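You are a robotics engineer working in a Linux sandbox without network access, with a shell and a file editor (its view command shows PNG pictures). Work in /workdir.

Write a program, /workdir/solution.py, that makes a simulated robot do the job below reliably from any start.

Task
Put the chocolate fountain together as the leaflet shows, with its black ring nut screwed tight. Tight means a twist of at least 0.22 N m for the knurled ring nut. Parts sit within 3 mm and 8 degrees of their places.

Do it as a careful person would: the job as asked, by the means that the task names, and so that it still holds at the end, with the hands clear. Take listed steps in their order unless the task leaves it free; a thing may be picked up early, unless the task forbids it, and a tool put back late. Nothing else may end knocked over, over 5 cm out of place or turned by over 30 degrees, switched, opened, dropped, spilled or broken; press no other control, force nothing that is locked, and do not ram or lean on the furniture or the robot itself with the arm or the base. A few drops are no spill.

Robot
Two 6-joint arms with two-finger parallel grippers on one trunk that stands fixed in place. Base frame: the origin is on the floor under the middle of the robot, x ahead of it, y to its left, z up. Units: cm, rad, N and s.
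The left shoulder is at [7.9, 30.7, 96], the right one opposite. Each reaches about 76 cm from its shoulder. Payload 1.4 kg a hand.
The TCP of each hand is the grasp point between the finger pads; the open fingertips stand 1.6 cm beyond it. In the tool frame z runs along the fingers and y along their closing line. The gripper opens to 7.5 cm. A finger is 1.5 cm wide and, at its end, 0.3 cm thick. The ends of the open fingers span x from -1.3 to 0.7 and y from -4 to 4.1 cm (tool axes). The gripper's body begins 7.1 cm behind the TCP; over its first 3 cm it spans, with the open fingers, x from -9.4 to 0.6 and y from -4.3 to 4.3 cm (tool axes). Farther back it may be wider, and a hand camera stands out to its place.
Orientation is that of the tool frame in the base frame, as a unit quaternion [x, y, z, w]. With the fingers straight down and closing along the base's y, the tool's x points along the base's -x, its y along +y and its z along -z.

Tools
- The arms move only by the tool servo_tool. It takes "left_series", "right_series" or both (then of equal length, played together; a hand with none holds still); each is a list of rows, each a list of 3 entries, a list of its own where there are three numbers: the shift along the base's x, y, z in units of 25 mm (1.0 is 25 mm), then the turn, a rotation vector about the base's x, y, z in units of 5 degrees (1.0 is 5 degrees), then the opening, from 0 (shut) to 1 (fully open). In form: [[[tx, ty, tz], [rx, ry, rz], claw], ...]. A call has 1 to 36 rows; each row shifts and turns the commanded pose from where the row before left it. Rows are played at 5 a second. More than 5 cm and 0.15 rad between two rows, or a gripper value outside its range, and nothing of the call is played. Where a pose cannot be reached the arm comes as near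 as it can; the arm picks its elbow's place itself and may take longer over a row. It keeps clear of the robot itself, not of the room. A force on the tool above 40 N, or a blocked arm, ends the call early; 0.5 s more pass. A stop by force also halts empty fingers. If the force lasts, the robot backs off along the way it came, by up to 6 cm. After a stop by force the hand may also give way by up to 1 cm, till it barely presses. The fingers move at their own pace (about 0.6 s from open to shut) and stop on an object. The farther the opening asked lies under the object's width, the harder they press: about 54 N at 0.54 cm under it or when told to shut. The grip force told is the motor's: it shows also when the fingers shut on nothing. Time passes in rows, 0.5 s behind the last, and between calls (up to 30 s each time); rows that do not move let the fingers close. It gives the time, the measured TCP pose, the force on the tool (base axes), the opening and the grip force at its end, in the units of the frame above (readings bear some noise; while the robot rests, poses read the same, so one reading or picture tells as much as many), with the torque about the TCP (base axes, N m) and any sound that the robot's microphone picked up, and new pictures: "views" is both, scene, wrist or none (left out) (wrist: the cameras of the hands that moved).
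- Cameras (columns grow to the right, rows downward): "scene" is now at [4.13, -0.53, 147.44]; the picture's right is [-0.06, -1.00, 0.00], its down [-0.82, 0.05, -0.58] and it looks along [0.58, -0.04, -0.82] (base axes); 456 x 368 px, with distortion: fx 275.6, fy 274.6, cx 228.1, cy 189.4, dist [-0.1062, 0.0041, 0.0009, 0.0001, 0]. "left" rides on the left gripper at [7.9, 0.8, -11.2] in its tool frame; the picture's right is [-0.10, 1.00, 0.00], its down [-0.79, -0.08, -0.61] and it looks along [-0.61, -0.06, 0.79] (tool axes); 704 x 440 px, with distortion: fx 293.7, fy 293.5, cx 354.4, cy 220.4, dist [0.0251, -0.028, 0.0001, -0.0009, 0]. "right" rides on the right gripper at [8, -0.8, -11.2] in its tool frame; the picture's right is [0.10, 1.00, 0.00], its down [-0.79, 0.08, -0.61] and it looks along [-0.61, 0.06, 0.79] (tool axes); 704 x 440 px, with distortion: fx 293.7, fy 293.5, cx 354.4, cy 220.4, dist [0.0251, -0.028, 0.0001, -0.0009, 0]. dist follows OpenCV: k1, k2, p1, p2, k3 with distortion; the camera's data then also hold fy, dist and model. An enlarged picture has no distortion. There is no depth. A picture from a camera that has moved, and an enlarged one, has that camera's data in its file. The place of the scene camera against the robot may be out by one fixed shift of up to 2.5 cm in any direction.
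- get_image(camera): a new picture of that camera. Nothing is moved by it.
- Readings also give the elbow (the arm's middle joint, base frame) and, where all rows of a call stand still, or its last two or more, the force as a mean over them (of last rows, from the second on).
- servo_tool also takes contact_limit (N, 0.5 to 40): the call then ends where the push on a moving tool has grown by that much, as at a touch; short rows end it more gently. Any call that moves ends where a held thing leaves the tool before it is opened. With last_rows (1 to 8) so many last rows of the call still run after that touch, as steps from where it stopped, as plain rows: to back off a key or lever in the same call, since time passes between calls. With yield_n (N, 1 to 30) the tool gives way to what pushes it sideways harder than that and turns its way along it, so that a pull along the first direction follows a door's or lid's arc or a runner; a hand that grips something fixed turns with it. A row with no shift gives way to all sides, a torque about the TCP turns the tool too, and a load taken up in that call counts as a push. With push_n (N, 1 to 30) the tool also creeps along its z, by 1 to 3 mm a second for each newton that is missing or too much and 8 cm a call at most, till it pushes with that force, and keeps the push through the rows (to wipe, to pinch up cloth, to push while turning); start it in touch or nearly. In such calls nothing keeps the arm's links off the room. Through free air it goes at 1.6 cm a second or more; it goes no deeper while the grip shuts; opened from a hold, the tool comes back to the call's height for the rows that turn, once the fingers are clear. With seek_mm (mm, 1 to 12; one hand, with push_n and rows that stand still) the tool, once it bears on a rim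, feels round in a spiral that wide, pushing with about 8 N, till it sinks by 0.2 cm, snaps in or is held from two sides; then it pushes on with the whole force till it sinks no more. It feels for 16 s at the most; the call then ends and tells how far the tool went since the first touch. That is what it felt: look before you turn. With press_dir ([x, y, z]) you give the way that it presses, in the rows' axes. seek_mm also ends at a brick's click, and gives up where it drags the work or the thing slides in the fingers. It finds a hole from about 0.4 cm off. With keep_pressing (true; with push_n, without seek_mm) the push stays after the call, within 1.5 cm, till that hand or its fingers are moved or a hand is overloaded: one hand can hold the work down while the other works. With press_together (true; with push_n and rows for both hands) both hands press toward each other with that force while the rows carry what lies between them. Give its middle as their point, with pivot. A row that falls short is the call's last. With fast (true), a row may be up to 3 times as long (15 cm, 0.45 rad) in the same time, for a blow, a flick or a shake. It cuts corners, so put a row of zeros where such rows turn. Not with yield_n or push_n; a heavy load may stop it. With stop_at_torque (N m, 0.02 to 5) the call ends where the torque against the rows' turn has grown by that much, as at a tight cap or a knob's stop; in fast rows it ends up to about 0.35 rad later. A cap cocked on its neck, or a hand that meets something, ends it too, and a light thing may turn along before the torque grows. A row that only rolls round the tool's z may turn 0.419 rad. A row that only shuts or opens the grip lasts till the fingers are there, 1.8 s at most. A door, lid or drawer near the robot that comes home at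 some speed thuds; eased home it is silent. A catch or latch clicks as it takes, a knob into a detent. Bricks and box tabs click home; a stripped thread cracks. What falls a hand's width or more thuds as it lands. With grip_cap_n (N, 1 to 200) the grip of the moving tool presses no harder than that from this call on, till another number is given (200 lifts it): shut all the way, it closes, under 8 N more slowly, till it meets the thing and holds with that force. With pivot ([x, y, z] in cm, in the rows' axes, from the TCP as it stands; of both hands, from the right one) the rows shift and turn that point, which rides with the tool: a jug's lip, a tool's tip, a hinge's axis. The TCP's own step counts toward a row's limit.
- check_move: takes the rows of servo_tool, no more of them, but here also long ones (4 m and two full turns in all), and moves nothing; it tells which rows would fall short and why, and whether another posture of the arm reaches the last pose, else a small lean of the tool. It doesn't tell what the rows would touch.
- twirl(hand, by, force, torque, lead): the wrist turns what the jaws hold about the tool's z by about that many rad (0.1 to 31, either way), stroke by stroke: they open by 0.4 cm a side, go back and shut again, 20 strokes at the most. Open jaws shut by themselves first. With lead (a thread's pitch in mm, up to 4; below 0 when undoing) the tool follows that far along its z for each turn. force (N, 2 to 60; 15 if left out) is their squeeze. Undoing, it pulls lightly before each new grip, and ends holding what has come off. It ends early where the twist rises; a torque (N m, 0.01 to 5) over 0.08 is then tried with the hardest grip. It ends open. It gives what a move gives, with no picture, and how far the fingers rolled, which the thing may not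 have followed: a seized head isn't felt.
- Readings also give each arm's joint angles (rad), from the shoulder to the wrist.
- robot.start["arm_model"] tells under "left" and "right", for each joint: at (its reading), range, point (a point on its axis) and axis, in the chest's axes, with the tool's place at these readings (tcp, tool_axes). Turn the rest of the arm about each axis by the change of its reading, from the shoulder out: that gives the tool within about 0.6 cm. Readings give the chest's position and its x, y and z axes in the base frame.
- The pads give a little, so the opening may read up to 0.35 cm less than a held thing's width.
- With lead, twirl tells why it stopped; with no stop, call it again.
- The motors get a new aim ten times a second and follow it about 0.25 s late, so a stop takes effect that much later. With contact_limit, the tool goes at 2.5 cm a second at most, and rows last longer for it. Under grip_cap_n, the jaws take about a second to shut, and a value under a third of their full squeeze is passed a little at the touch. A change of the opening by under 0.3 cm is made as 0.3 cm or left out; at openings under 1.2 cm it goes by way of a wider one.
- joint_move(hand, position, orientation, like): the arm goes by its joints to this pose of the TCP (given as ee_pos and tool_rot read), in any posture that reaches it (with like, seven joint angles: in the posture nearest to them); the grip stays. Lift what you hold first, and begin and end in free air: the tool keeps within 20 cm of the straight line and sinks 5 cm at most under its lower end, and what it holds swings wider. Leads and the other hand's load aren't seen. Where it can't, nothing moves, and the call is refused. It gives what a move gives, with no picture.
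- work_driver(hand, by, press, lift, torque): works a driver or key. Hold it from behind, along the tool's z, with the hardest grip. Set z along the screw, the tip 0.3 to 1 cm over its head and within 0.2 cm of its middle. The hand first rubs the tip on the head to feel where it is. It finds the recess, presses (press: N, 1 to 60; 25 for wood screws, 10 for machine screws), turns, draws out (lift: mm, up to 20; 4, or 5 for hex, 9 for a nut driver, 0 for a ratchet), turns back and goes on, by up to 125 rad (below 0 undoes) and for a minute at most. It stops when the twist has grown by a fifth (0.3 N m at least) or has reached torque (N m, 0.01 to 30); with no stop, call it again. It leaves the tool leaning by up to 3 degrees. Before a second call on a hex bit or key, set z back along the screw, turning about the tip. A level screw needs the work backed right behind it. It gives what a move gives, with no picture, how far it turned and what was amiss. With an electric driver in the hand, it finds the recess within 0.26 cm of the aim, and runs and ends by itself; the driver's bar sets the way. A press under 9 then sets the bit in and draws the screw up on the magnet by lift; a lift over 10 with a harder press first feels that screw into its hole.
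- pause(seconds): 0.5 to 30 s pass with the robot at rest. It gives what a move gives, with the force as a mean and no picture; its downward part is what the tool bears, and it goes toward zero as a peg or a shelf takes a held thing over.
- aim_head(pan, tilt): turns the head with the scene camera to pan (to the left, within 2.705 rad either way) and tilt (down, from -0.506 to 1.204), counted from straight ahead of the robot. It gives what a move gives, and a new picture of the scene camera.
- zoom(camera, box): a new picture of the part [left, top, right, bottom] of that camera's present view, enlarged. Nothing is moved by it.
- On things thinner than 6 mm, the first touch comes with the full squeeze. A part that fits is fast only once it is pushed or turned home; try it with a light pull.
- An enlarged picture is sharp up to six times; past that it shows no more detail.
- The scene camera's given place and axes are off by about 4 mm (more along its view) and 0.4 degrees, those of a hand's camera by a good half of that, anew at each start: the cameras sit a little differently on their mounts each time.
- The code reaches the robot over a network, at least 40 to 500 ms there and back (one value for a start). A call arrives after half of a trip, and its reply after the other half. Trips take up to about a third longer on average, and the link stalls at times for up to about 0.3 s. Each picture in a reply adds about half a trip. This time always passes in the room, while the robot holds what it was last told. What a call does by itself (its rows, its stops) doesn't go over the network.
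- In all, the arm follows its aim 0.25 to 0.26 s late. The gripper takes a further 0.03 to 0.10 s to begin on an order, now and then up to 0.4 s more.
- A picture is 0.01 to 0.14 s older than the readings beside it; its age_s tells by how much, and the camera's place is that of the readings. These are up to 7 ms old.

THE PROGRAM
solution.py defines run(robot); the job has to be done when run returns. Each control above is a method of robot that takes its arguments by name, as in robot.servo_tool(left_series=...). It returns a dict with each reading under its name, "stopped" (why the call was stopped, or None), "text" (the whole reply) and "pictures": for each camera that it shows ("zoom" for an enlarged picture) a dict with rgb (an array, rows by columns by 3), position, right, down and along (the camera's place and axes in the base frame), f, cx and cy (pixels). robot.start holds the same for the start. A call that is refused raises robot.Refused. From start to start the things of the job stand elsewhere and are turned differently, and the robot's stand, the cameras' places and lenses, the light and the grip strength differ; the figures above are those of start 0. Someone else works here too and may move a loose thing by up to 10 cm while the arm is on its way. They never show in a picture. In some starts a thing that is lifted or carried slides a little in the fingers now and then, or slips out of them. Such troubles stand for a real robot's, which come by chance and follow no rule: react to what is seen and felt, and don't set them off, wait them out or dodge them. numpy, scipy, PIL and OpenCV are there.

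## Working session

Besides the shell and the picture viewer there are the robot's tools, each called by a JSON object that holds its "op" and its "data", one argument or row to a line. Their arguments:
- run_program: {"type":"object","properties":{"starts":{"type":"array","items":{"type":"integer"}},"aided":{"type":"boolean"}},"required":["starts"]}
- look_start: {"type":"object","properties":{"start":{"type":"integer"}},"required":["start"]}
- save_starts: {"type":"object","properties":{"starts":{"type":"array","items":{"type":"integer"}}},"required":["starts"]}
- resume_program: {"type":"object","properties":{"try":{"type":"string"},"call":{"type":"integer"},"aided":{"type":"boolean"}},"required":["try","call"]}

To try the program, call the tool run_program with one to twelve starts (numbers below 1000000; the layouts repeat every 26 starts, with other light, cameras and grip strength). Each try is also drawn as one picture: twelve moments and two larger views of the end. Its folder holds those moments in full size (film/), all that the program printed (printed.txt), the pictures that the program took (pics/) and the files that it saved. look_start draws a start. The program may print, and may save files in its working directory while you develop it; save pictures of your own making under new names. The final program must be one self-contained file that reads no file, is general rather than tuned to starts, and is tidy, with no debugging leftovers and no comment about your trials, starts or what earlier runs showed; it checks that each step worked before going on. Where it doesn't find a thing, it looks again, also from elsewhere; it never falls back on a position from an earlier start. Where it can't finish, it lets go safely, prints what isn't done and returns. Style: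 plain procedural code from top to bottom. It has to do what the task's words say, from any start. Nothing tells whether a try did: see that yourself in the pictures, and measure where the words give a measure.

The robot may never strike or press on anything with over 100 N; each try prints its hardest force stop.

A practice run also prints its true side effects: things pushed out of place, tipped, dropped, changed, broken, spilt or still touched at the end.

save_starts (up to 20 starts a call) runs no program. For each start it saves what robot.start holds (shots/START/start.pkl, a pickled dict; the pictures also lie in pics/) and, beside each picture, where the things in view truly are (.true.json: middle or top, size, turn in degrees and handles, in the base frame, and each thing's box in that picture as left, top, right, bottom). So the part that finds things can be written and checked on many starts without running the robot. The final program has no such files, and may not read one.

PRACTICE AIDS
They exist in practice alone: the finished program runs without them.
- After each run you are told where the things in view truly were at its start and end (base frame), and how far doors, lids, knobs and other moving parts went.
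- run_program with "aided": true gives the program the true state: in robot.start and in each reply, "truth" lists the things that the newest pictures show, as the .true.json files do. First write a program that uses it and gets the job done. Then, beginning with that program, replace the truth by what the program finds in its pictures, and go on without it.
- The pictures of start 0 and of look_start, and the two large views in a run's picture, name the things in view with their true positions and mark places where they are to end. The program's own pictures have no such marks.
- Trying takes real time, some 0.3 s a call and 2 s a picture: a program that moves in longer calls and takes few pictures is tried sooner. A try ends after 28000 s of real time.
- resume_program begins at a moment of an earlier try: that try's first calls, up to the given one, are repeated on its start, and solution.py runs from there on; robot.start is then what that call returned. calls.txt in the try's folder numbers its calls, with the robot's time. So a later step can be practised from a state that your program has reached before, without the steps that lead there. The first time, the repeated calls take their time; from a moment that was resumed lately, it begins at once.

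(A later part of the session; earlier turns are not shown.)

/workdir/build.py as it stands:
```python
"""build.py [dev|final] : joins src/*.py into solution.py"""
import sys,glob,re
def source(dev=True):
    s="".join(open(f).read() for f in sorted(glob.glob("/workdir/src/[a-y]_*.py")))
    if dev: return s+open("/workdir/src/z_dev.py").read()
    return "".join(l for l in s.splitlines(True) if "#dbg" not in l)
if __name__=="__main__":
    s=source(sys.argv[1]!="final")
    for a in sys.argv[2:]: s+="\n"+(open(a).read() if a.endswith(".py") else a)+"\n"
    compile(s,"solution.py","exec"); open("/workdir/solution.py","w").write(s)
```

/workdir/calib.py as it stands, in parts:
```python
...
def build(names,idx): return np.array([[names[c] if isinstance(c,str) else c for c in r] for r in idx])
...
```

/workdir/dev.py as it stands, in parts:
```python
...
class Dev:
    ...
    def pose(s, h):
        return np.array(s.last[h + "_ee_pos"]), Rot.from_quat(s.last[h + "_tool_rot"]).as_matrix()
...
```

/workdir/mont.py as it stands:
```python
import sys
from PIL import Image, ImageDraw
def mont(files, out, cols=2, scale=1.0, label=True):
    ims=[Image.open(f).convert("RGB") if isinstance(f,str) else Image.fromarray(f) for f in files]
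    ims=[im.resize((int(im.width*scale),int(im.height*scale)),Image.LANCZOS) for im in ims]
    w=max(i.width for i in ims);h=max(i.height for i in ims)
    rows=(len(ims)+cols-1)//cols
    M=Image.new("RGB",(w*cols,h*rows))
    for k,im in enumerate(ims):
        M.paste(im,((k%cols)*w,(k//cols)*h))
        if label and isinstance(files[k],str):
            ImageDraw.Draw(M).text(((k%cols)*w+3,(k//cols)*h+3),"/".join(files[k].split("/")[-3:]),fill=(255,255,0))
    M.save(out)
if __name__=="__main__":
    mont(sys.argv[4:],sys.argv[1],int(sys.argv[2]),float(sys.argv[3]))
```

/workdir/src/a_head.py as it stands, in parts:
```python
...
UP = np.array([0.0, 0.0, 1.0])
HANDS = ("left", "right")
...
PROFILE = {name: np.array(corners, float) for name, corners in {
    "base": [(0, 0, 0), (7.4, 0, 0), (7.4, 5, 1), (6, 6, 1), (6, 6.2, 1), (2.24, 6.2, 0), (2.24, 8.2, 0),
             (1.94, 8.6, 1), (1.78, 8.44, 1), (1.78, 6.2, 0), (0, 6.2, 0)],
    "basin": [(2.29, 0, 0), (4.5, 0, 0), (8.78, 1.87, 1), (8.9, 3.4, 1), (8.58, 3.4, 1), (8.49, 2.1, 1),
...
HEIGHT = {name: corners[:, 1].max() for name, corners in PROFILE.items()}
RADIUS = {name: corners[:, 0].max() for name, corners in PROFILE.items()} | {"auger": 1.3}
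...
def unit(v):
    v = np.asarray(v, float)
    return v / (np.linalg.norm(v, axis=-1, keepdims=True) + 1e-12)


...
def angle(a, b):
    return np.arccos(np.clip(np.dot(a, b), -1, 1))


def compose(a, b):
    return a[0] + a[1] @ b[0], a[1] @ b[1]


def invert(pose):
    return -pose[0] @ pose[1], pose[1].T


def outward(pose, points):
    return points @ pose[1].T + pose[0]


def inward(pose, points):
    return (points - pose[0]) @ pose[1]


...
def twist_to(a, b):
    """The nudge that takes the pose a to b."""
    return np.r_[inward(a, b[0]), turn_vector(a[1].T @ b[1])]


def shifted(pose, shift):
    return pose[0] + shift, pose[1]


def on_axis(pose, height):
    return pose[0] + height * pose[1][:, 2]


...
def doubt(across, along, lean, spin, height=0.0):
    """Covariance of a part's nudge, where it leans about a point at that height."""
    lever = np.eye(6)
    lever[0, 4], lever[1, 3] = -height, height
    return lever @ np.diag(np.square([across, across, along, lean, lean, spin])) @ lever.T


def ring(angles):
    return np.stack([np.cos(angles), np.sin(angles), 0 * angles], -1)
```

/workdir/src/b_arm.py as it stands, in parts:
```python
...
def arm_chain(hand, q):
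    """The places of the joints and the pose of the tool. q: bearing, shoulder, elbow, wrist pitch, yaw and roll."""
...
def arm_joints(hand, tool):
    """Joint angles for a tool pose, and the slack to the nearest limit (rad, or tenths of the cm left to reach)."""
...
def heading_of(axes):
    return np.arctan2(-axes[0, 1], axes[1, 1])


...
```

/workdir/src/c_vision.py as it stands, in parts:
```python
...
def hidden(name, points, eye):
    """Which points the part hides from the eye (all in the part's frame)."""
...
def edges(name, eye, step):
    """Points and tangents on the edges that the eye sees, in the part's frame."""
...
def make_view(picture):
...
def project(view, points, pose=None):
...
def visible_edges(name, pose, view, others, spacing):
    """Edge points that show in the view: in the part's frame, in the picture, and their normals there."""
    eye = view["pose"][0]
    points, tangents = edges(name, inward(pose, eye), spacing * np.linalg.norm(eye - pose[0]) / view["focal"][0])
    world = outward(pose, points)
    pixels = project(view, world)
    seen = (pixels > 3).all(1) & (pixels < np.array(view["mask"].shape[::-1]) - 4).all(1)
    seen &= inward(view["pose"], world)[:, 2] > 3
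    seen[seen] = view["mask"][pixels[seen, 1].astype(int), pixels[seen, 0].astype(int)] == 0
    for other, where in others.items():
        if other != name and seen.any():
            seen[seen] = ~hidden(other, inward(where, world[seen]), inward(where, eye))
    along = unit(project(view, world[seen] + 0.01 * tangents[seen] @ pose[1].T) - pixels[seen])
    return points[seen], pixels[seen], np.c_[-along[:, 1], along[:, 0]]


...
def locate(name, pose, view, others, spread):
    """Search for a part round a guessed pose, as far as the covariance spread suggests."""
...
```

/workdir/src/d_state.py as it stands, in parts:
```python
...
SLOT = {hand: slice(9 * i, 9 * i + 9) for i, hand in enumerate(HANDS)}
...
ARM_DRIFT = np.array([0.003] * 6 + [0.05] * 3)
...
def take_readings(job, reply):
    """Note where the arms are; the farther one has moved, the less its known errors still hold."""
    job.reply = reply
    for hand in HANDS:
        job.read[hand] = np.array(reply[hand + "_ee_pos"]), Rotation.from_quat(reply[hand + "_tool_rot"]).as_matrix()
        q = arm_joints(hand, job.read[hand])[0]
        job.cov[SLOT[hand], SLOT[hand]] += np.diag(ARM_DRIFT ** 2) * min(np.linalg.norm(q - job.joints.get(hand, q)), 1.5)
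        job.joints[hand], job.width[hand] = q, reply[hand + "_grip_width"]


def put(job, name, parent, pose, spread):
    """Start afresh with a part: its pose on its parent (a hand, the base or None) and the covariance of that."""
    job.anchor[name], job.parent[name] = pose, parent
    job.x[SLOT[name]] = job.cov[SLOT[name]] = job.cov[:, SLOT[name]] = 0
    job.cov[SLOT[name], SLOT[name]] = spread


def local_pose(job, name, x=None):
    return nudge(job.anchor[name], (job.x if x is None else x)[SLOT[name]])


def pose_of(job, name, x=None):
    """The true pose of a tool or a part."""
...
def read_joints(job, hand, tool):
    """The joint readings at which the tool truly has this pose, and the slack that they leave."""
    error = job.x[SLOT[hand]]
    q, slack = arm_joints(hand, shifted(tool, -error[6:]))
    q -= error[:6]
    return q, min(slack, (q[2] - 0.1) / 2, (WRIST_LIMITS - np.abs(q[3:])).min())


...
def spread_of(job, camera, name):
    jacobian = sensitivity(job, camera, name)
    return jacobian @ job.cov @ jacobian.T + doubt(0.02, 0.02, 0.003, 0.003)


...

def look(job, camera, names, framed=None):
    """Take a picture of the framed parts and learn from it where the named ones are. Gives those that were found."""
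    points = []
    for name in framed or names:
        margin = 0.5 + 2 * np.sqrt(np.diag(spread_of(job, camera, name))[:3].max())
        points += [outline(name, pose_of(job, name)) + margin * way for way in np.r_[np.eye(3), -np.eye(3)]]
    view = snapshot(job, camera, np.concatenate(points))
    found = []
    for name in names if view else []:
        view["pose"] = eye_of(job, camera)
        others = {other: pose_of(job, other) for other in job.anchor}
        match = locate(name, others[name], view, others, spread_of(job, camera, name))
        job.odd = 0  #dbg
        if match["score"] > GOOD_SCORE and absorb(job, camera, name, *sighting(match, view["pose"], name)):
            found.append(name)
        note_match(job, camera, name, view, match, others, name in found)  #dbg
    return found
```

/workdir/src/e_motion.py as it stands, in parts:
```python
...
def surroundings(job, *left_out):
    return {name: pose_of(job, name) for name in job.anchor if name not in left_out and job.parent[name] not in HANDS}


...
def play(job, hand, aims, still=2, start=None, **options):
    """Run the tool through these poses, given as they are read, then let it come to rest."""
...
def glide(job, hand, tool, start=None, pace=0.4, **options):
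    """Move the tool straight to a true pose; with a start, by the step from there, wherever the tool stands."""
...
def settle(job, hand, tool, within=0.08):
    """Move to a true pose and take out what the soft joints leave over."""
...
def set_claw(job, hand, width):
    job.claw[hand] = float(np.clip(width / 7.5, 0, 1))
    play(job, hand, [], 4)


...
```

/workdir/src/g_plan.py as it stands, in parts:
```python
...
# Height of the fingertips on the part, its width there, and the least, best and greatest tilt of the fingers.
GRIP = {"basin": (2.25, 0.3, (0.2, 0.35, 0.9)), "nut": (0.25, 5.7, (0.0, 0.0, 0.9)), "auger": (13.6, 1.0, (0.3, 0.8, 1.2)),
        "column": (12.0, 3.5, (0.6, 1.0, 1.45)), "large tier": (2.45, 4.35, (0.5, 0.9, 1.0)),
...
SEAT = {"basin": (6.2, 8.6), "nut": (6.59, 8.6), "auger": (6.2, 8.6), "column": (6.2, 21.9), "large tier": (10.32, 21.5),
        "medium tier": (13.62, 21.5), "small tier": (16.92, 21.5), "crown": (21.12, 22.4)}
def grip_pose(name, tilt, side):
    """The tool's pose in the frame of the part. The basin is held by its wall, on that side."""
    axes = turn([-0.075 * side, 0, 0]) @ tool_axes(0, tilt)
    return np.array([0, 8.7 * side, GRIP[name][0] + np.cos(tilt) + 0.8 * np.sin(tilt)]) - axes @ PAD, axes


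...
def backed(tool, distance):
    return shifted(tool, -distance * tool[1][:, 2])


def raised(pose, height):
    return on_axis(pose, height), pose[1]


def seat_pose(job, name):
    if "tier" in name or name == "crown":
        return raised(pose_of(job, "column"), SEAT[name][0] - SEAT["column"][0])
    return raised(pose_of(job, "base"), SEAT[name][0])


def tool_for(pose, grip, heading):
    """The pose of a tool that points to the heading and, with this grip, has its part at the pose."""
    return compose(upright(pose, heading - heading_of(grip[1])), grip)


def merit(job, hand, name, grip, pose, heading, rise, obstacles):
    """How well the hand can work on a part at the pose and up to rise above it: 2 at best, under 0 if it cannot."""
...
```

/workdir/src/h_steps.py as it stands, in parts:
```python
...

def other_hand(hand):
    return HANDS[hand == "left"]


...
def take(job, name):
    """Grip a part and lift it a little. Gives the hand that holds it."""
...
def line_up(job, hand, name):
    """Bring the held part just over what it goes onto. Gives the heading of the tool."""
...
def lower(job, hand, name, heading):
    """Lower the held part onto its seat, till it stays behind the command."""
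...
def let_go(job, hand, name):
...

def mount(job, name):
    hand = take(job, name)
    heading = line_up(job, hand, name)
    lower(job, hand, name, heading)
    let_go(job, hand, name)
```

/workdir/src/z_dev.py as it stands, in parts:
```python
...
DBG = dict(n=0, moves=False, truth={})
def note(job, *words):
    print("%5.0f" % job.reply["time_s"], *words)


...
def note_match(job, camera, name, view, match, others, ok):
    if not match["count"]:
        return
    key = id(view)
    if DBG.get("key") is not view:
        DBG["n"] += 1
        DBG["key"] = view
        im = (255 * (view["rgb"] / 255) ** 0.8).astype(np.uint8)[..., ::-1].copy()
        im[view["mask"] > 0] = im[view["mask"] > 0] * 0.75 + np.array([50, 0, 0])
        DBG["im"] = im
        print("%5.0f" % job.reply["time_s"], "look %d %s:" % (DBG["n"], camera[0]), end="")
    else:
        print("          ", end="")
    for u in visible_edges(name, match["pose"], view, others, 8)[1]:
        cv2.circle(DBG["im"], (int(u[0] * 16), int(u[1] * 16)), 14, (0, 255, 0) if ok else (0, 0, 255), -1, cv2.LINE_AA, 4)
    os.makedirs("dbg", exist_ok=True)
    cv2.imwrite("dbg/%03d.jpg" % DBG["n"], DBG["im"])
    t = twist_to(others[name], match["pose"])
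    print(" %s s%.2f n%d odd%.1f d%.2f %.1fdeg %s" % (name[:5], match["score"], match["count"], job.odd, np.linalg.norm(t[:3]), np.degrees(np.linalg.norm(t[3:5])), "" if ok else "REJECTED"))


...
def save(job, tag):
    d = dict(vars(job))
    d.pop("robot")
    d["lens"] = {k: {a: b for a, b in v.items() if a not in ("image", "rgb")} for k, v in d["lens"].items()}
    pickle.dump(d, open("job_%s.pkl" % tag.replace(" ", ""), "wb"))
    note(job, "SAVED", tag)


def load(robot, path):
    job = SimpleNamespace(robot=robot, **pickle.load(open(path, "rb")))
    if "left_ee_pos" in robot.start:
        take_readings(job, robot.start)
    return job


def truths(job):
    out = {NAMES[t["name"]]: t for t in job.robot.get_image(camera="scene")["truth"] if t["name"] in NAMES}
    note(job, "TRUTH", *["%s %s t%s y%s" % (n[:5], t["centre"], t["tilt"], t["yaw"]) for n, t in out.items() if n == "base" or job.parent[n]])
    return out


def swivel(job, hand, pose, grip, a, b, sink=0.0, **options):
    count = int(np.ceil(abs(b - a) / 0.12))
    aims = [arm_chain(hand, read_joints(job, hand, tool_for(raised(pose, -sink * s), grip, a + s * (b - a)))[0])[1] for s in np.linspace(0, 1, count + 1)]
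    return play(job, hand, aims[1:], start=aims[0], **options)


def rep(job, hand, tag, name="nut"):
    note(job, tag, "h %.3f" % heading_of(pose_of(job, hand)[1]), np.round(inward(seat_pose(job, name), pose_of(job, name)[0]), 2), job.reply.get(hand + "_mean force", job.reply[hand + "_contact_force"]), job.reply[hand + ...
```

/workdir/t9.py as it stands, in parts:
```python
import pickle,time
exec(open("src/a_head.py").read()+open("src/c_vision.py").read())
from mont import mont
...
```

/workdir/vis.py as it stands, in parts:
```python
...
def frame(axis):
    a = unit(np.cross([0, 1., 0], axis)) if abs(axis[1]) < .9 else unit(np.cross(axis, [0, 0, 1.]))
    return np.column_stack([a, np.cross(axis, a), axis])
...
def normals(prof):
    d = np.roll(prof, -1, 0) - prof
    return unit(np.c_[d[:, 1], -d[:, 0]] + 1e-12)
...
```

View /workdir/tmp/a.png

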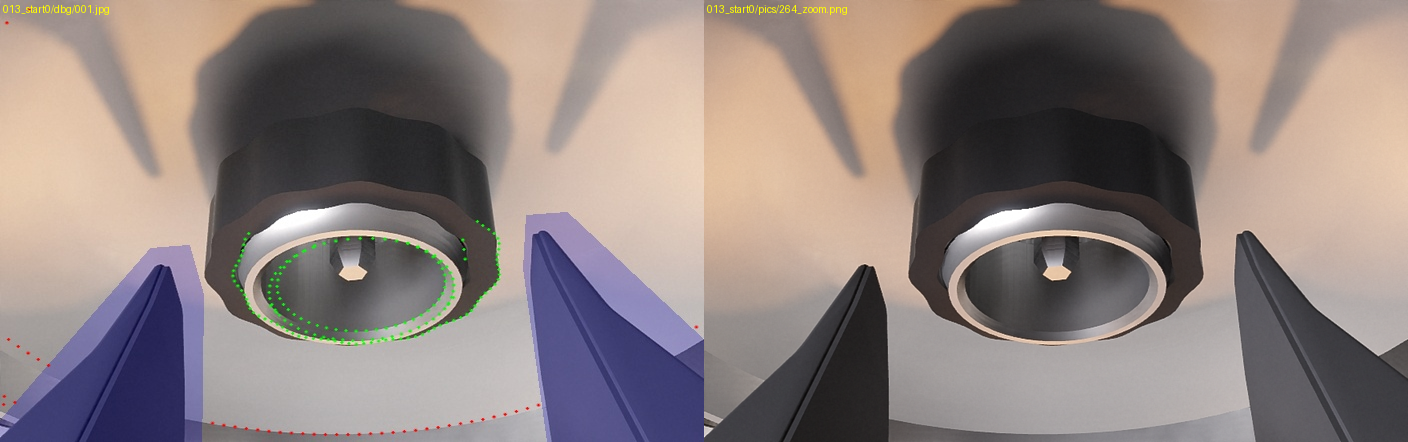

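```bash
cd /workdir; python - <<'EOF'
s=open("src/c_vision.py").read()
s=s.replace('''    """Edge points that show in the view: in the part's frame, in the picture, and their normals there."""
    eye = view["pose"][0]
    points, tangents = edges(name, inward(pose, eye), spacing * np.linalg.norm(eye - pose[0]) / view["focal"][0])
''','''    """Edge points that show past the others (posed in the part's frame): their places, pixels and normals."""
    eye = inward(pose, view["pose"][0])
    points, tangents = edges(name, eye, spacing * np.linalg.norm(eye - HEIGHT[name] / 2 * UP) / view["focal"][0])
''')
s=s.replace('''        if other != name and seen.any():
            seen[seen] = ~hidden(other, inward(where, world[seen]), inward(where, eye))
''','''        seen[seen] = ~hidden(other, inward(where, points[seen]), inward(where, eye))
''')
open("src/c_vision.py","w").write(s)
s=open("src/d_state.py").read()
s=s.replace('''        others = {other: pose_of(job, other) for other in job.anchor}
        match = locate(name, others[name], view, others, spread_of(job, camera, name))
''','''        others = neighbours(job, name, view["pose"][0])
        match = locate(name, pose_of(job, name), view, others, spread_of(job, camera, name))
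''')
s=s.replace('''def look(job, camera, names, framed=None):
    """Take a picture of the framed parts and learn from it where the named ones are. Gives those that were found."""
''','''def neighbours(job, name, eye):
    """The parts that may stand between the eye and this one, posed in its frame."""
    def cone(part):
        ray = on_axis(pose_of(job, part), HEIGHT[part] / 2) - eye
        return unit(ray), np.arctan2(np.hypot(RADIUS[part], HEIGHT[part] / 2), 0.8 * np.linalg.norm(ray))

    back, (sight, width) = invert(pose_of(job, name)), cone(name)
    return {other: compose(back, pose_of(job, other)) for other in job.anchor
            if other != name and angle(sight, cone(other)[0]) < width + cone(other)[1]}


def look(job, camera, names, framed=None):
    """Take a picture of the framed parts and learn from it where the named ones are. Gives those that were found."""
    for hand in HANDS:
        # The farther an arm is from where it was last seen, the less its known errors hold.
        moved = np.linalg.norm(job.joints[hand] - job.seen_at[hand])
        job.cov[SLOT[hand], SLOT[hand]] += np.diag(ARM_DRIFT ** 2) * min(moved, 1.5)
    job.seen_at = dict(job.joints)
''')
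s=s.replace('''    """Note where the arms are; the farther one has moved, the less its known errors still hold."""
''','')
s=s.replace('''        q = arm_joints(hand, job.read[hand])[0]
        job.cov[SLOT[hand], SLOT[hand]] += np.diag(ARM_DRIFT ** 2) * min(np.linalg.norm(q - job.joints.get(hand, q)), 1.5)
        job.joints[hand], job.width[hand] = q, reply[hand + "_grip_width"]
''','''        job.joints[hand], job.width[hand] = arm_joints(hand, job.read[hand])[0], reply[hand + "_grip_width"]
''')
s=s.replace('''    take_readings(job, robot.start)
''','''    take_readings(job, robot.start)
    job.seen_at = dict(job.joints)
''')
s=s.replace("note_match(job, camera, name, view, match, others, name in found)","note_match(job, camera, name, view, match, others, name in found)")
s=s.replace('''        job.odd = 0  #dbg
''','''        job.odd, job.was = 0, pose_of(job, name)  #dbg
''')
open("src/d_state.py","w").write(s)
s=open("src/z_dev.py").read()
s=s.replace("twist_to(others[name], match","twist_to(job.was, match")
s=s.replace('''    if "left_ee_pos" in robot.start:
        take_readings(job, robot.start)
''','''    if "left_ee_pos" in robot.start:
        take_readings(job, robot.start)
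    job.seen_at = getattr(job, "seen_at", dict(job.joints))
''')
s=s.replace('''        DBG["im"] = im
''','''        DBG["im"] = im
        os.makedirs("dbg", exist_ok=True)
        pickle.dump(dict(camera=camera, pose=view["pose"], focal=view["focal"], centre=view["centre"], rgb=cv2.imencode(".png", view["rgb"])[1], mask=cv2.imencode(".png", view["mask"])[1],
                         parts={n: pose_of(job, n) for n in job.anchor}, parent=dict(job.parent), name=name, guess=job.was), open("dbg/%03d.pkl" % DBG["n"], "wb"))
''')
open("src/z_dev.py","w").write(s)
EOF
cat > t10.py <<'EOF'
import build,json,pickle
exec(build.source())
from mont import mont
def loadpic(f):
    p=json.load(open(f[:-4]+".json")); p["rgb"]=cv2.imread(f)[...,::-1].copy(); return make_view(p)
v=loadpic("runs/013_start0/pics/264_zoom.png")
d=pickle.load(open("runs/013_start0/job_tight.pkl","rb")); 
# guess: nut on the ray through the picture middle
eye=v["pose"]; ray=eye[1]@np.r_[(np.array([352,240])-v["centre"])/v["focal"],1]
g=(eye[0]+ray*13.3-0.8*UP,np.eye(3))
m=locate("nut",g,v,{"base":(-6.6*UP,np.eye(3))},doubt(.7,.7,.04,.5)); print(m["score"],m["count"])
nut=m["pose"]
im=cv2.resize(v["rgb"],None,fx=3,fy=3,interpolation=cv2.INTER_CUBIC)
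def circ(r,z,col,n=90):
    for u in project(v,outward(nut,r*ring(np.linspace(0,2*np.pi,n,endpoint=False))+(z-6.59)*UP)):
        cv2.circle(im,tuple(int(x) for x in ((u+.5)*3-.5)*16),20,col,-1,cv2.LINE_AA,4)
circ(2.06,8.6,(255,0,0));circ(1.94,8.6,(0,255,0));circ(1.78,8.44,(0,0,255));circ(2.27,8.19,(255,255,0));circ(.25,7.8,(255,0,255),20);circ(.5,7.2,(0,255,255),20)
mont([im[500:1100,560:1560]],"tmp/a.png",1,1)
EOF
python t10.py
```

```text
0.5380447792125548 287
```

View /workdir/tmp/a.png

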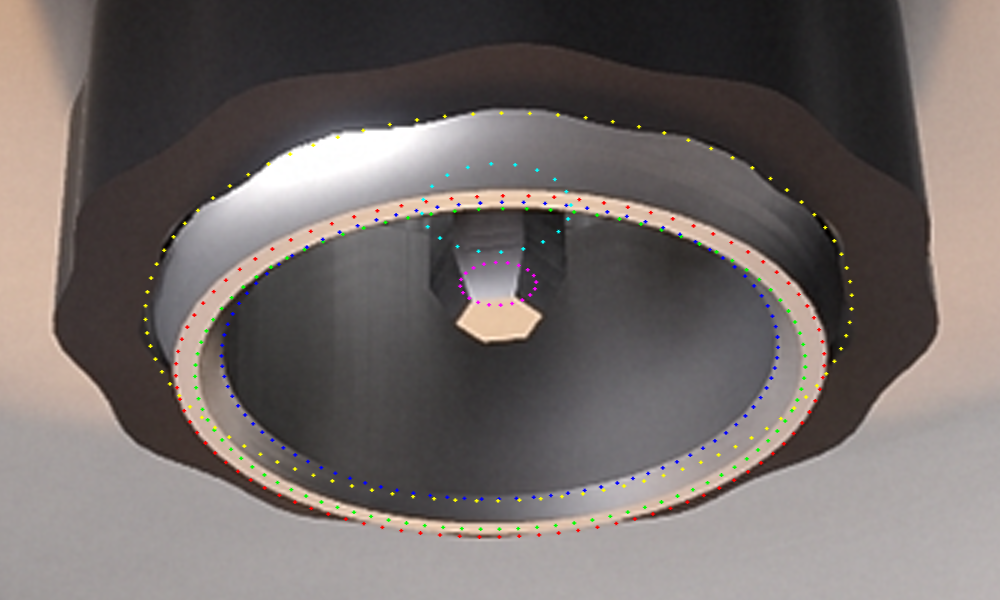

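```bash
cd /workdir; python - <<'EOF'
s=open("src/a_head.py").read()
s=s.replace('''(2.24, 6.2, 0), (2.24, 8.2, 0),
             (1.94, 8.6, 1), (1.78, 8.44, 1),''','''(2.24, 6.2, 0), (2.24, 8.25, 0),
             (2.09, 8.6, 1), (1.92, 8.6, 1), (1.78, 8.42, 1),''')
open("src/a_head.py","w").write(s)
s=open("src/g_plan.py").read()
s=s.replace('"nut": (0.25, 5.7','"nut": (0.4, 5.7')
open("src/g_plan.py","w").write(s)
s=open("src/z_dev.py").read()
a=s.index("def swivel"); b=s.index("def rep(")
s=s[:a]+s[b:]
open("src/z_dev.py","w").write(s)
s=open("src/h_steps.py").read()
a=s.index("def mount(")
s=s[:a]+'''def swivel(job, hand, pose, grip, first, last, sink=0.0, **options):
    """Swing the hand round a part's axis from one heading to another."""
    shares = np.linspace(0, 1, int(np.ceil(abs(last - first) / 0.135 + 1e-6)) + 1)
    tools = [tool_for(raised(pose, -sink * share), grip, first + share * (last - first)) for share in shares]
    aims = [arm_chain(hand, read_joints(job, hand, tool)[0])[1] for tool in tools]
    return play(job, hand, aims[1:], start=aims[0], **options)


def swing_range(job, hand, name, grip, pose, heading):
    """The headings, counter-clockwise end first, between which the hand can swing round a part."""
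    obstacles, ends = surroundings(job, name), []
    for way in (0.1, -0.1):
        end = heading
        while abs(end - heading) < 1.35 and merit(job, hand, name, grip, pose, end + way, 1, obstacles) > 0.7:
            end += way
        ends.append(end)
    return ends


def firm_up(job, hand, pose, grip):
    """Turn the nut on in small steps. Gives the greatest twist felt."""
    heading, most = heading_of(pose_of(job, hand)[1]), 0.0
    for step in range(8):
        swivel(job, hand, pose, grip, heading - 0.03 * step, heading - 0.03 * (step + 1))
        most = max(most, job.reply[hand + "_torque"][2])
        rep(job, hand, "firm")  #dbg
        if most > TWIST:
            break
    return most


def screw_nut(job, hand):
    """Turn the held nut down the thread, stroke by stroke, till it is tight."""
    heading, pose, grip = heading_of(pose_of(job, hand)[1]), pose_of(job, "nut"), invert(local_pose(job, "nut"))
    pose = raised(pose_of(job, "base"), inward(pose_of(job, "base"), pose[0])[2])
    first, last = swing_range(job, hand, "nut", grip, pose, heading)
    note(job, "range", round(first, 2), round(last, 2))  #dbg
    swivel(job, hand, pose, grip, heading, last, 0.25)
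    grip = grip_pose("nut", angle(grip[1][:, 2], -UP), 0)
    for _ in range(40):
        height = inward(pose_of(job, "base"), pose[0])[2]
        set_claw(job, hand, 7.2)
        put(job, "nut", "base", (height * UP, np.eye(3)), doubt(0.03, 0.15, 0.01, 0.5))
        swivel(job, hand, pose, grip, heading_of(pose_of(job, hand)[1]), first)
        look(job, hand, ["nut", "base", "basin"], ["nut"])
        pose = raised(pose_of(job, "base"), local_pose(job, "nut")[0][2])
        settle(job, hand, tool_for(pose, grip, first), 0.15)
        set_claw(job, hand, 0)
        free = swivel(job, hand, pose, grip, first, last, 0.06, stop_at_torque=0.18)
        rep(job, hand, "turn z %.2f" % (local_pose(job, "nut")[0][2] - SEAT["nut"][0]))  #dbg
        if not free and firm_up(job, hand, pose, grip) > TWIST:
            break
    set_claw(job, hand, 7.2)
    put(job, "nut", "base", (local_pose(job, "nut")[0][2] * UP, np.eye(3)), doubt(0.03, 0.15, 0.01, 0.5))
    put(job, "base", None, pose_of(job, "base"), doubt(0.4, 0.1, 0.005, 0.003))
    glide(job, hand, backed(pose_of(job, hand), 4))
    look(job, hand, ["nut", "base", "basin"], ["nut"])
    note(job, "seated nut", np.round(local_pose(job, "nut")[0], 2))  #dbg


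def mount(job, name):
    hand = take(job, name)
    heading = line_up(job, hand, name)
    lower(job, hand, name, heading)
    if name == "nut":
        screw_nut(job, hand)
    else:
        let_go(job, hand, name)
'''
s=s.replace('''def other_hand(hand):''','''TWIST = 0.4  # N m as read, which includes up to 0.1 of friction


def other_hand(hand):''')
open("src/h_steps.py","w").write(s)
EOF
cat > e5.py <<'EOF'
def run(robot):
    job = load(robot, "/workdir/runs/008_start0/job_basin.pkl")
    mount(job, "nut")
    truths(job)
    save(job, "nut")
    hand = take(job, "auger")
    job.heading = line_up(job, hand, "auger")
    save(job, "hover")
    truths(job)
    lower(job, hand, "auger", job.heading)
    truths(job)
    save(job, "auger")
EOF
python build.py dev e5.py
```

```text
(no output)
```

{"op": "resume_program", "data": {
  "try": "008_start0",
  "call": 62,
  "aided": true
}}

```text
start 0: the program ran to its end; ended at 458 s after 186 calls; force stops 0; side effects: wj auger is still touched; picture: runs/014_start0/film.png
truly, at the start (base frame, cm): fountain base middle [45.9, -1.3, 78.3], turned -111.0 degrees; fountain basin middle [59.4, 28.8, 76.7], turned -88.0 degrees; fountain auger middle [57.4, -37.9, 82.8], turned -86.0 degrees; fountain column middle [77.2, -35.1, 82.1], turned -124.0 degrees; large fountain tier middle [63.4, -21.5, 77.1], turned -3.0 degrees; medium fountain tier middle [44.2, -26.1, 77.1], turned 12.0 degrees; small fountain tier middle [40.4, -41.6, 76.8], turned 161.0 degrees; fountain crown middle [44.8, 37.3, 76.6], turned 21.0 degrees; knurled ring nut middle [40.1, 20.8, 75.8], turned 113.0 degrees; green peg board middle [55.4, -30.5, 75.3], turned -86.0 degrees; green draining board middle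 [54.6, 28.7, 74.5], turned -88.0 degrees
truly, at the end (base frame, cm): fountain base middle [45.6, -1.4, 78.3], turned -119.0 degrees; fountain basin middle [45.9, -1.6, 81.9], turned -124.0 degrees; fountain auger middle [45.9, -1.5, 89.6], turned -30.0 degrees; fountain column middle [77.2, -35.1, 82.1], turned -124.0 degrees; large fountain tier middle [63.4, -21.5, 77.1], turned -3.0 degrees; medium fountain tier middle [44.2, -26.1, 77.1], turned 12.0 degrees; small fountain tier middle [40.4, -41.6, 76.8], turned 161.0 degrees; fountain crown middle [44.8, 37.3, 76.6], turned 21.0 degrees; knurled ring nut middle [45.9, -1.5, 81.4], turned 3.0 degrees; green peg board middle [55.4, -30.5, 75.3], turned -86.0 degrees; green draining board middle [54.6, 28.7, 74.5], turned -88.0 degrees
0 nut [45.9, -1.5, 81.4] t0 y3.0
  396 SAVED nut
  396 look 27 s: auger s0.52 n277 odd0.7 d0.12 0.2deg 
  396 take auger right [[0.75 0.   2.   2.  ]] -0.18
  396 travel left height 91 short -0.9 ends 2.0 6.0
  405 travel right height 96 short -2.0 ends 6.0 6.0
  409 look 28 r: auger s0.54 n326 odd2.0 d1.13 0.1deg 
  416 look 29 r: auger s0.54 n337 odd1.1 d0.09 0.1deg 
  424 grip 0.84 54.6
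  425 look 30 r: auger s0.49 n300 odd0.7 d0.04 0.6deg 
  425 in hand [-0.03 -0.21  0.08] [ 0.1 -0.5 -0. ]
  425 travel right height 105 short 0.0 ends 0.7 3.2
  432 look 31 s: auger s0.47 n193 odd1.3 d0.24 0.9deg 
           nut s0.43 n91 odd0.6 d0.06 0.0deg 
           basin s0.64 n439 odd1.9 d0.06 0.1deg 
           base s0.54 n113 odd1.9 d0.03 0.1deg 
  432 look 32 r: auger s0.54 n302 odd1.8 d0.18 0.8deg 
           basin s0.45 n92 odd1.5 d0.12 0.4deg 
  432 in hand [ 0.01 -0.03 -0.  ] [ 0.3  0.  -0. ]
  432 off [0.06 0.12 5.95]
  438 look 33 s: auger s0.48 n192 odd1.7 d0.07 0.3deg 
           nut s0.40 n104 odd0.9 d0.05 0.1deg 
           basin s0.67 n396 odd1.7 d0.04 0.1deg 
           base s0.55 n120 odd2.0 d0.04 0.1deg 
  438 look 34 r: auger s0.52 n303 odd1.0 d0.06 0.3deg 
           basin s0.55 n144 odd1.6 d0.08 0.3deg 
  438 in hand [ 0.01 -0.03 -0.  ] [ 0.2  0.  -0. ]
  438 off [-0.07  0.16  3.5 ]
  444 look 35 s: auger s0.50 n187 odd1.6 d0.08 0.2deg 
           nut s0.40 n110 odd1.0 d0.06 0.1deg 
           basin s0.67 n390 odd1.6 d0.04 0.1deg 
           base s0.53 n124 odd1.8 d0.04 0.1deg 
  444 look 36 r: auger s0.52 n304 odd0.9 d0.04 0.2deg 
           basin s0.57 n157 odd1.1 d0.06 0.2deg 
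  444 in hand [ 0.01 -0.03 -0.  ] [ 0.2  0.  -0. ]
  444 off [ 0.09 -0.09  2.73]
  450 SAVED hover
  450 TRUTH base [45.6, -1.4, 78.3] t0 y-119.0 basin [45.9, -1.6, 81.9] t0 y-124.0 auger [45.8, -1.6, 91.0] t0 y-30.0 nut [45.9, -1.5, 81.4] t0 y3.0
  451 lower aim 2.57 [-0.07 -0.01  2.55] [0.69, 0.39, 0.62] [-0.03, 0.06, -0.02]
  452 lower aim 2.17 [-0.01  0.06  2.35] [0.52, 0.5, 0.85] [0.0, 0.05, 0.01]
  454 lower aim 1.77 [-0.11 -0.01  1.98] [0.42, 0.32, 0.57] [0.01, 0.0, 0.02]
  455 lower aim 1.37 [-0.07  0.09  1.64] [1.05, 0.3, 1.13] [0.0, -0.03, 0.01]
  456 lower aim 0.97 [0.07 0.15 1.46] [-1.13, -0.7, 1.53] [-0.07, 0.04, 0.0]
  457 lower aim 0.57 [0.07 0.16 1.45] [0.0, 0.02, 5.03] [-0.18, 0.25, 0.02]
  458 TRUTH base [45.6, -1.4, 78.3] t0 y-119.0 basin [45.9, -1.6, 81.9] t0 y-124.0 auger [45.9, -1.5, 89.6] t0 y-30.0 nut [45.9, -1.5, 81.4] t0 y3.0
  458 SAVED auger
```

```bash
cd /workdir; grep -a "turn\|firm\|range\|REJ\|seated\|TEXT" runs/014_start0/printed.txt | cut -c1-130 | head -40; sed -n '/SAVED nut/,/SAVED hover/p' runs/014_start0/printed.txt | head -20
```

```text
  139 range 0.72 -1.98
           base s0.16 n156 odd0.0 d0.57 0.4deg REJECTED
  158 turn z 0.88 h -1.967 [-0.02 -0.03  0.88] [-4.27, 2.88, 0.14] [0.01, 0.1, 0.05] 5.64
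  175 turn z 0.75 h -1.959 [-0.01 -0.01  0.75] [-2.68, 2.62, -0.01] [0.09, 0.5, 0.01] 5.67
  192 turn z 0.68 h -1.961 [-0.01 -0.01  0.68] [-3.4, 3.21, -0.03] [0.02, 0.19, 0.04] 5.67
  209 turn z 0.67 h -1.962 [-0.    0.02  0.67] [-1.28, 1.43, 0.15] [-0.01, 0.02, 0.01] 5.67
  224 turn z 0.57 h -1.961 [-0.01 -0.01  0.57] [-2.97, 2.32, -0.08] [0.05, 0.06, 0.08] 5.61
  240 turn z 0.51 h -1.965 [-0.01 -0.01  0.51] [-4.1, 3.09, -0.32] [-0.22, -0.33, 0.06] 5.55
  257 turn z 0.46 h -1.984 [-0.01 -0.01  0.46] [-4.87, 4.05, -0.29] [-0.05, 0.04, -0.01] 5.52
  273 turn z 0.42 h -1.980 [-0.   -0.    0.42] [-5.3, 3.97, 0.14] [-0.1, -0.48, 0.01] 5.58
  288 turn z 0.35 h -1.971 [-0.01 -0.    0.35] [-4.84, 4.13, 0.24] [-0.14, -0.19, 0.07] 5.64
  306 turn z 0.30 h -1.984 [0.   0.01 0.3 ] [-3.03, 2.24, 0.17] [-0.2, -0.54, 0.06] 5.67
  326 turn z 0.24 h -1.987 [-0.   -0.01  0.24] [-5.17, 3.35, -0.19] [-0.19, -0.52, 0.1] 5.67
  342 turn z 0.19 h -1.965 [-0.01 -0.01  0.19] [-1.67, 0.92, -0.17] [0.43, 0.47, 0.03] 5.61
  356 turn z 0.13 h -1.983 [-0.01 -0.    0.13] [-4.46, 3.5, 0.15] [0.01, -0.07, 0.07] 5.55
  372 turn z 0.08 h -1.963 [-0.   -0.01  0.08] [-2.52, 2.08, -0.11] [-0.34, -0.44, 0.16] 5.55
  383    TEXT stopped in row 3 (left hand): the torque grew by the amount asked; the commanded pose is now the measured one
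  383 turn z 0.02 h 0.524 [-0.    0.01  0.02] [-3.1, 4.0, -2.6] [-0.31, -0.26, -0.35] 5.55
  384 firm h 0.520 [-0.    0.01  0.02] [2.81, -3.64, 0.56] [-0.25, -0.25, -0.03] 5.55
  385 firm h 0.494 [-0.    0.01  0.02] [2.94, -4.72, 1.11] [0.25, 0.16, 0.17] 5.55
  386 firm h 0.489 [-0.    0.01  0.02] [1.36, -2.67, 0.35] [-0.15, -0.16, 0.3] 5.55
  388 firm h 0.460 [-0.    0.01  0.02] [2.51, -4.02, 0.76] [-0.07, 0.02, 0.36] 5.55
  389 firm h 0.426 [-0.    0.01  0.02] [-1.96, 0.29, 0.41] [-0.3, -0.36, 0.27] 5.55
  390 firm h 0.394 [-0.    0.01  0.02] [-1.65, 0.93, 0.79] [-0.61, -0.32, 0.15] 5.55
  391 firm h 0.365 [-0.    0.01  0.02] [-0.63, 0.37, 0.98] [-0.65, -0.31, 0.13] 5.55
  392 firm h 0.338 [-0.    0.01  0.02] [0.68, -2.99, 1.18] [0.22, 0.1, 0.45] 5.55
  396 seated nut [-0.02  0.    6.63]
  396 SAVED nut
  396 look 27 s: auger s0.52 n277 odd0.7 d0.12 0.2deg 
  396 take auger right [[0.75 0.   2.   2.  ]] -0.18
  396 travel left height 91 short -0.9 ends 2.0 6.0
  405 travel right height 96 short -2.0 ends 6.0 6.0
  409 look 28 r: auger s0.54 n326 odd2.0 d1.13 0.1deg 
  416 look 29 r: auger s0.54 n337 odd1.1 d0.09 0.1deg 
  424 grip 0.84 54.6
  425 look 30 r: auger s0.49 n300 odd0.7 d0.04 0.6deg 
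  425 in hand [-0.03 -0.21  0.08] [ 0.1 -0.5 -0. ]
  425 travel right height 105 short 0.0 ends 0.7 3.2
  432 look 31 s: auger s0.47 n193 odd1.3 d0.24 0.9deg 
           nut s0.43 n91 odd0.6 d0.06 0.0deg 
           basin s0.64 n439 odd1.9 d0.06 0.1deg 
           base s0.54 n113 odd1.9 d0.03 0.1deg 
  432 look 32 r: auger s0.54 n302 odd1.8 d0.18 0.8deg 
           basin s0.45 n92 odd1.5 d0.12 0.4deg 
  432 in hand [ 0.01 -0.03 -0.  ] [ 0.3  0.  -0. ]
  432 off [0.06 0.12 5.95]
  438 look 33 s: auger s0.48 n192 odd1.7 d0.07 0.3deg 
```

```bash
cd /workdir; awk '$2>381 && $2<386 || $2>456' runs/014_start0/calls.txt; cat > e6.py <<'EOF'
def run(robot):
    job = load(robot, "/workdir/runs/014_start0/job_auger.pkl")
    hand, name = "right", "auger"
    grip = invert(local_pose(job, name))
    glide(job, hand, shifted(pose_of(job, hand), -0.45 * UP))
    pose = raised(seat_pose(job, name), 1.45)
    h = job.heading
    print(swing_range(job, hand, name, grip, pose, h))
    for k in range(10):
        swivel(job, hand, pose, grip, h, h - 0.1)
        h -= 0.1
        rep(job, hand, "turn", name)
        if inward(seat_pose(job, name), pose_of(job, name)[0])[2] < 1.25:
            break
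    truths(job)
    lower(job, hand, name, h)
    truths(job)
    let_go(job, hand, name)
    truths(job)
    save(job, "auger")
    hand = take(job, "column")
    job.heading = line_up(job, hand, "column")
    save(job, "hover")
    lower(job, hand, "column", job.heading)
    let_go(job, hand, "column")
    truths(job)
    save(job, "column")
EOF
python build.py dev e6.py
```

```text
191 381.6 s servo_tool
192 382.8 s servo_tool
193 384.0 s servo_tool
194 385.2 s servo_tool
246 457.1 s servo_tool
247 458.3 s servo_tool
248 458.3 s get_image
```

{"op": "resume_program", "data": {
  "try": "014_start0",
  "call": 247,
  "aided": true
}}

```text
start 0: the program ran to its end; ended at 552 s after 73 calls; force stops 0; side effects: none; picture: runs/015_start0/film.png
truly, at the start (base frame, cm): fountain base middle [45.9, -1.3, 78.3], turned -111.0 degrees; fountain basin middle [59.4, 28.8, 76.7], turned -88.0 degrees; fountain auger middle [57.4, -37.9, 82.8], turned -86.0 degrees; fountain column middle [77.2, -35.1, 82.1], turned -124.0 degrees; large fountain tier middle [63.4, -21.5, 77.1], turned -3.0 degrees; medium fountain tier middle [44.2, -26.1, 77.1], turned 12.0 degrees; small fountain tier middle [40.4, -41.6, 76.8], turned 161.0 degrees; fountain crown middle [44.8, 37.3, 76.6], turned 21.0 degrees; knurled ring nut middle [40.1, 20.8, 75.8], turned 113.0 degrees; green peg board middle [55.4, -30.5, 75.3], turned -86.0 degrees; green draining board middle [54.6, 28.7, 74.5], turned -88.0 degrees
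truly, at the end (base frame, cm): fountain base middle [45.6, -1.4, 78.3], turned -119.0 degrees; fountain basin middle [45.9, -1.6, 81.9], turned -124.0 degrees; fountain auger middle [45.9, -1.5, 88.0], turned -55.0 degrees; fountain column middle [45.9, -1.5, 88.3], turned -84.0 degrees; large fountain tier middle [63.4, -21.5, 77.1], turned -3.0 degrees; medium fountain tier middle [44.2, -26.1, 77.1], turned 12.0 degrees; small fountain tier middle [40.4, -41.6, 76.8], turned 161.0 degrees; fountain crown middle [44.8, 37.3, 76.6], turned 21.0 degrees; knurled ring nut middle [45.9, -1.5, 81.4], turned 3.0 degrees; green peg board middle [55.4, -30.5, 75.3], turned -86.0 degrees; green draining board middle [54.6, 28.7, 74.5], turned -88.0 degrees
       base s0.38 n75 odd1.4 d0.02 0.2deg 
  509 look 9 r: colum s0.45 n191 odd0.5 d0.02 0.2deg 
  509 in hand [-0.01 -0.02  0.01] [0.2 0.  0. ]
  509 off [ 0.04  0.05 16.83]
  514 look 10 s: colum s0.60 n75 odd1.3 d0.11 0.2deg 
           auger s0.42 n135 odd0.7 d0.02 0.0deg 
           nut s0.42 n64 odd0.6 d0.02 0.1deg 
           basin s0.63 n300 odd0.8 d0.02 0.0deg 
           base s0.38 n77 odd1.5 d0.02 0.1deg 
  514 look 11 r: colum s0.45 n191 odd0.6 d0.02 0.2deg 
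  514 in hand [-0.   -0.02  0.01] [0.2 0.  0. ]
  514 off [ 0.03  0.05 16.  ]
  520 SAVED hover
  522 lower aim 15.92 [-1.50e-01  1.00e-02  1.59e+01] [1.02, 0.62, 0.2] [-0.05, 0.03, -0.01]
  523 lower aim 15.52 [-0.16  0.03 15.61] [-0.09, -0.13, -0.59] [0.06, -0.03, 0.02]
  524 lower aim 15.12 [-0.1   0.05 15.53] [0.73, 0.48, 0.49] [-0.01, 0.0, -0.03]
  525 lower aim 14.72 [-0.17  0.03 14.98] [0.65, 0.7, 0.54] [-0.01, 0.0, 0.04]
  526 lower aim 14.32 [-0.1   0.03 14.73] [0.34, 0.09, 0.44] [-0.03, 0.05, 0.0]
  528 lower aim 12.82 [-1.000e-01  1.000e-02  1.324e+01] [0.41, 0.24, 0.73] [-0.02, 0.04, 0.0]
  529 lower aim 11.32 [-0.1   0.03 11.84] [-0.1, 0.36, 0.43] [-0.02, 0.02, -0.01]
  530 lower aim 9.82 [-0.06  0.08 10.23] [0.17, 0.73, 0.56] [0.01, 0.02, 0.0]
  532 lower aim 8.32 [-0.13  0.11  8.75] [0.51, 0.38, 0.5] [-0.02, 0.03, 0.0]
  533 lower aim 6.82 [-0.15  0.07  7.38] [0.3, 0.62, 0.34] [-0.02, 0.02, 0.01]
  535 lower aim 5.32 [-0.19  0.03  5.98] [0.48, 0.67, 0.46] [-0.01, 0.03, 0.02]
  536 lower aim 3.82 [-0.16  0.13  4.42] [0.09, -0.25, 0.74] [-0.01, 0.03, -0.03]
  537 lower aim 2.32 [-0.16  0.12  2.8 ] [0.67, 0.61, 0.04] [0.01, 0.0, -0.01]
  539 lower aim 1.92 [-0.14  0.07  2.43] [0.15, 0.38, 0.63] [0.0, 0.03, 0.03]
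  540 lower aim 1.52 [-0.1   0.11  2.19] [-0.03, 0.38, 0.67] [-0.01, 0.06, -0.02]
  541 lower aim 1.12 [0.01 0.1  1.74] [0.53, 0.72, 0.43] [-0.01, -0.02, -0.03]
  542 lower aim 0.72 [0.02 0.11 1.4 ] [0.35, 0.51, 0.14] [-0.02, -0.03, -0.04]
  543 lower aim 0.32 [0.03 0.08 0.96] [0.38, 0.53, 0.17] [0.02, 0.0, -0.04]
  545 lower aim -0.08 [0.03 0.08 0.58] [-0.33, 0.02, 0.29] [-0.01, 0.0, 0.0]
  546 lower aim -0.48 [0.03 0.11 0.27] [-0.1, 0.32, 0.56] [0.02, -0.03, 0.01]
  550 look 12 r: colum s0.62 n147 odd2.0 d0.65 0.4deg 
  550 seated column [-0.    0.01  6.18] [ 0.1 -0.2]
  550 TRUTH base [45.6, -1.4, 78.3] t0 y-119.0 basin [45.9, -1.6, 81.9] t0 y-124.0 auger [45.9, -1.5, 88.0] t0 y-55.0 colum [45.9, -1.5, 88.3] t0 y-84.0 nut [45.9, -1.5, 81.4] t0 y3.0
  550 SAVED column
```

```bash
cd /workdir; grep -av "^      .*odd" runs/015_start0/printed.txt | cut -c1-150 | sed -n '1,/SAVED hover/p'
```

```text
[np.float64(1.7101721525693472), np.float64(-0.48982784743065344)]
  461 turn h 0.513 [0.06 0.2  1.46] [0.19, -0.48, 2.83] [-0.09, 0.19, 0.0] 0.84
  462 turn h 0.420 [0.07 0.16 1.47] [-1.92, -1.33, 1.08] [-0.08, 0.12, 0.0] 0.84
  463 turn h 0.321 [0.06 0.19 1.46] [-1.67, -1.45, 0.82] [-0.03, 0.08, 0.05] 0.84
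  464 turn h 0.220 [0.09 0.18 1.12] [-1.61, -2.07, -1.14] [0.07, 0.01, -0.01] 0.84
  464 TRUTH base [45.6, -1.4, 78.3] t0 y-119.0 basin [45.9, -1.6, 81.9] t0 y-124.0 auger [45.9, -1.6, 89.2] t0 y-52.0 nut [45.9, -1.5, 81.4] t0 y3.0
  466 lower aim 0.72 [0.08 0.18 0.82] [-0.1, -0.28, 0.22] [0.03, 0.01, 0.03]
  467 lower aim 0.32 [0.08 0.19 0.56] [0.44, -0.08, 0.76] [0.01, 0.0, -0.01]
  468 lower aim -0.08 [0.07 0.14 0.03] [0.45, 0.54, 0.89] [0.03, 0.04, -0.01]
  469 lower aim -0.48 [ 0.11  0.17 -0.04] [0.88, 1.47, 3.37] [-0.06, 0.11, -0.01]
  470 lower aim -0.88 [ 0.18  0.14 -0.05] [0.23, 0.67, 5.49] [-0.15, 0.26, -0.01]
  472 TRUTH base [45.6, -1.4, 78.3] t0 y-119.0 basin [45.9, -1.6, 81.9] t0 y-124.0 auger [45.9, -1.5, 88.1] t0 y-53.0 nut [45.9, -1.5, 81.4] t0 y3.0
  475 look 1 r: auger s0.57 n335 odd1.4 d0.23 0.4deg 
  475 seated auger [0.03 0.01 6.19] [-0.1 -0.1]
  475 TRUTH base [45.6, -1.4, 78.3] t0 y-119.0 basin [45.9, -1.6, 81.9] t0 y-124.0 auger [45.9, -1.5, 88.0] t0 y-53.0 nut [45.9, -1.5, 81.4] t0 y3.0
  475 SAVED auger
  475 look 2 s: colum s0.69 n68 odd1.0 d0.08 0.1deg 
  475 take column right [[1.31 0.   2.   1.9 ]] -0.09
  475 travel right height 106 short -0.3 ends 3.0 4.3
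  483 look 3 r: colum s0.51 n155 odd1.5 d0.50 0.2deg 
  486 look 4 r: colum s0.53 n201 odd1.2 d0.13 0.2deg 
  492 grip 3.42 53.7
  494 look 5 r: colum s0.51 n135 odd1.1 d0.24 0.4deg 
  494 in hand [ 0.07 -0.2   0.02] [-0.  -0.6  0. ]
  494 travel right height 117 short 0.0 ends -1.8 3.2
  502 look 6 s: colum s0.53 n73 odd1.2 d0.32 0.7deg 
  502 look 7 r: colum s0.47 n191 odd0.8 d0.09 0.4deg 
  502 in hand [-0.01 -0.02  0.01] [ 0.2 -0.1 -0. ]
  502 off [ 0.24 -0.02 19.61]
  509 look 8 s: colum s0.57 n73 odd1.0 d0.21 0.3deg 
  509 look 9 r: colum s0.45 n191 odd0.5 d0.02 0.2deg 
  509 in hand [-0.01 -0.02  0.01] [0.2 0.  0. ]
  509 off [ 0.04  0.05 16.83]
  514 look 10 s: colum s0.60 n75 odd1.3 d0.11 0.2deg 
  514 look 11 r: colum s0.45 n191 odd0.6 d0.02 0.2deg 
  514 in hand [-0.   -0.02  0.01] [0.2 0.  0. ]
  514 off [ 0.03  0.05 16.  ]
  520 SAVED hover
```

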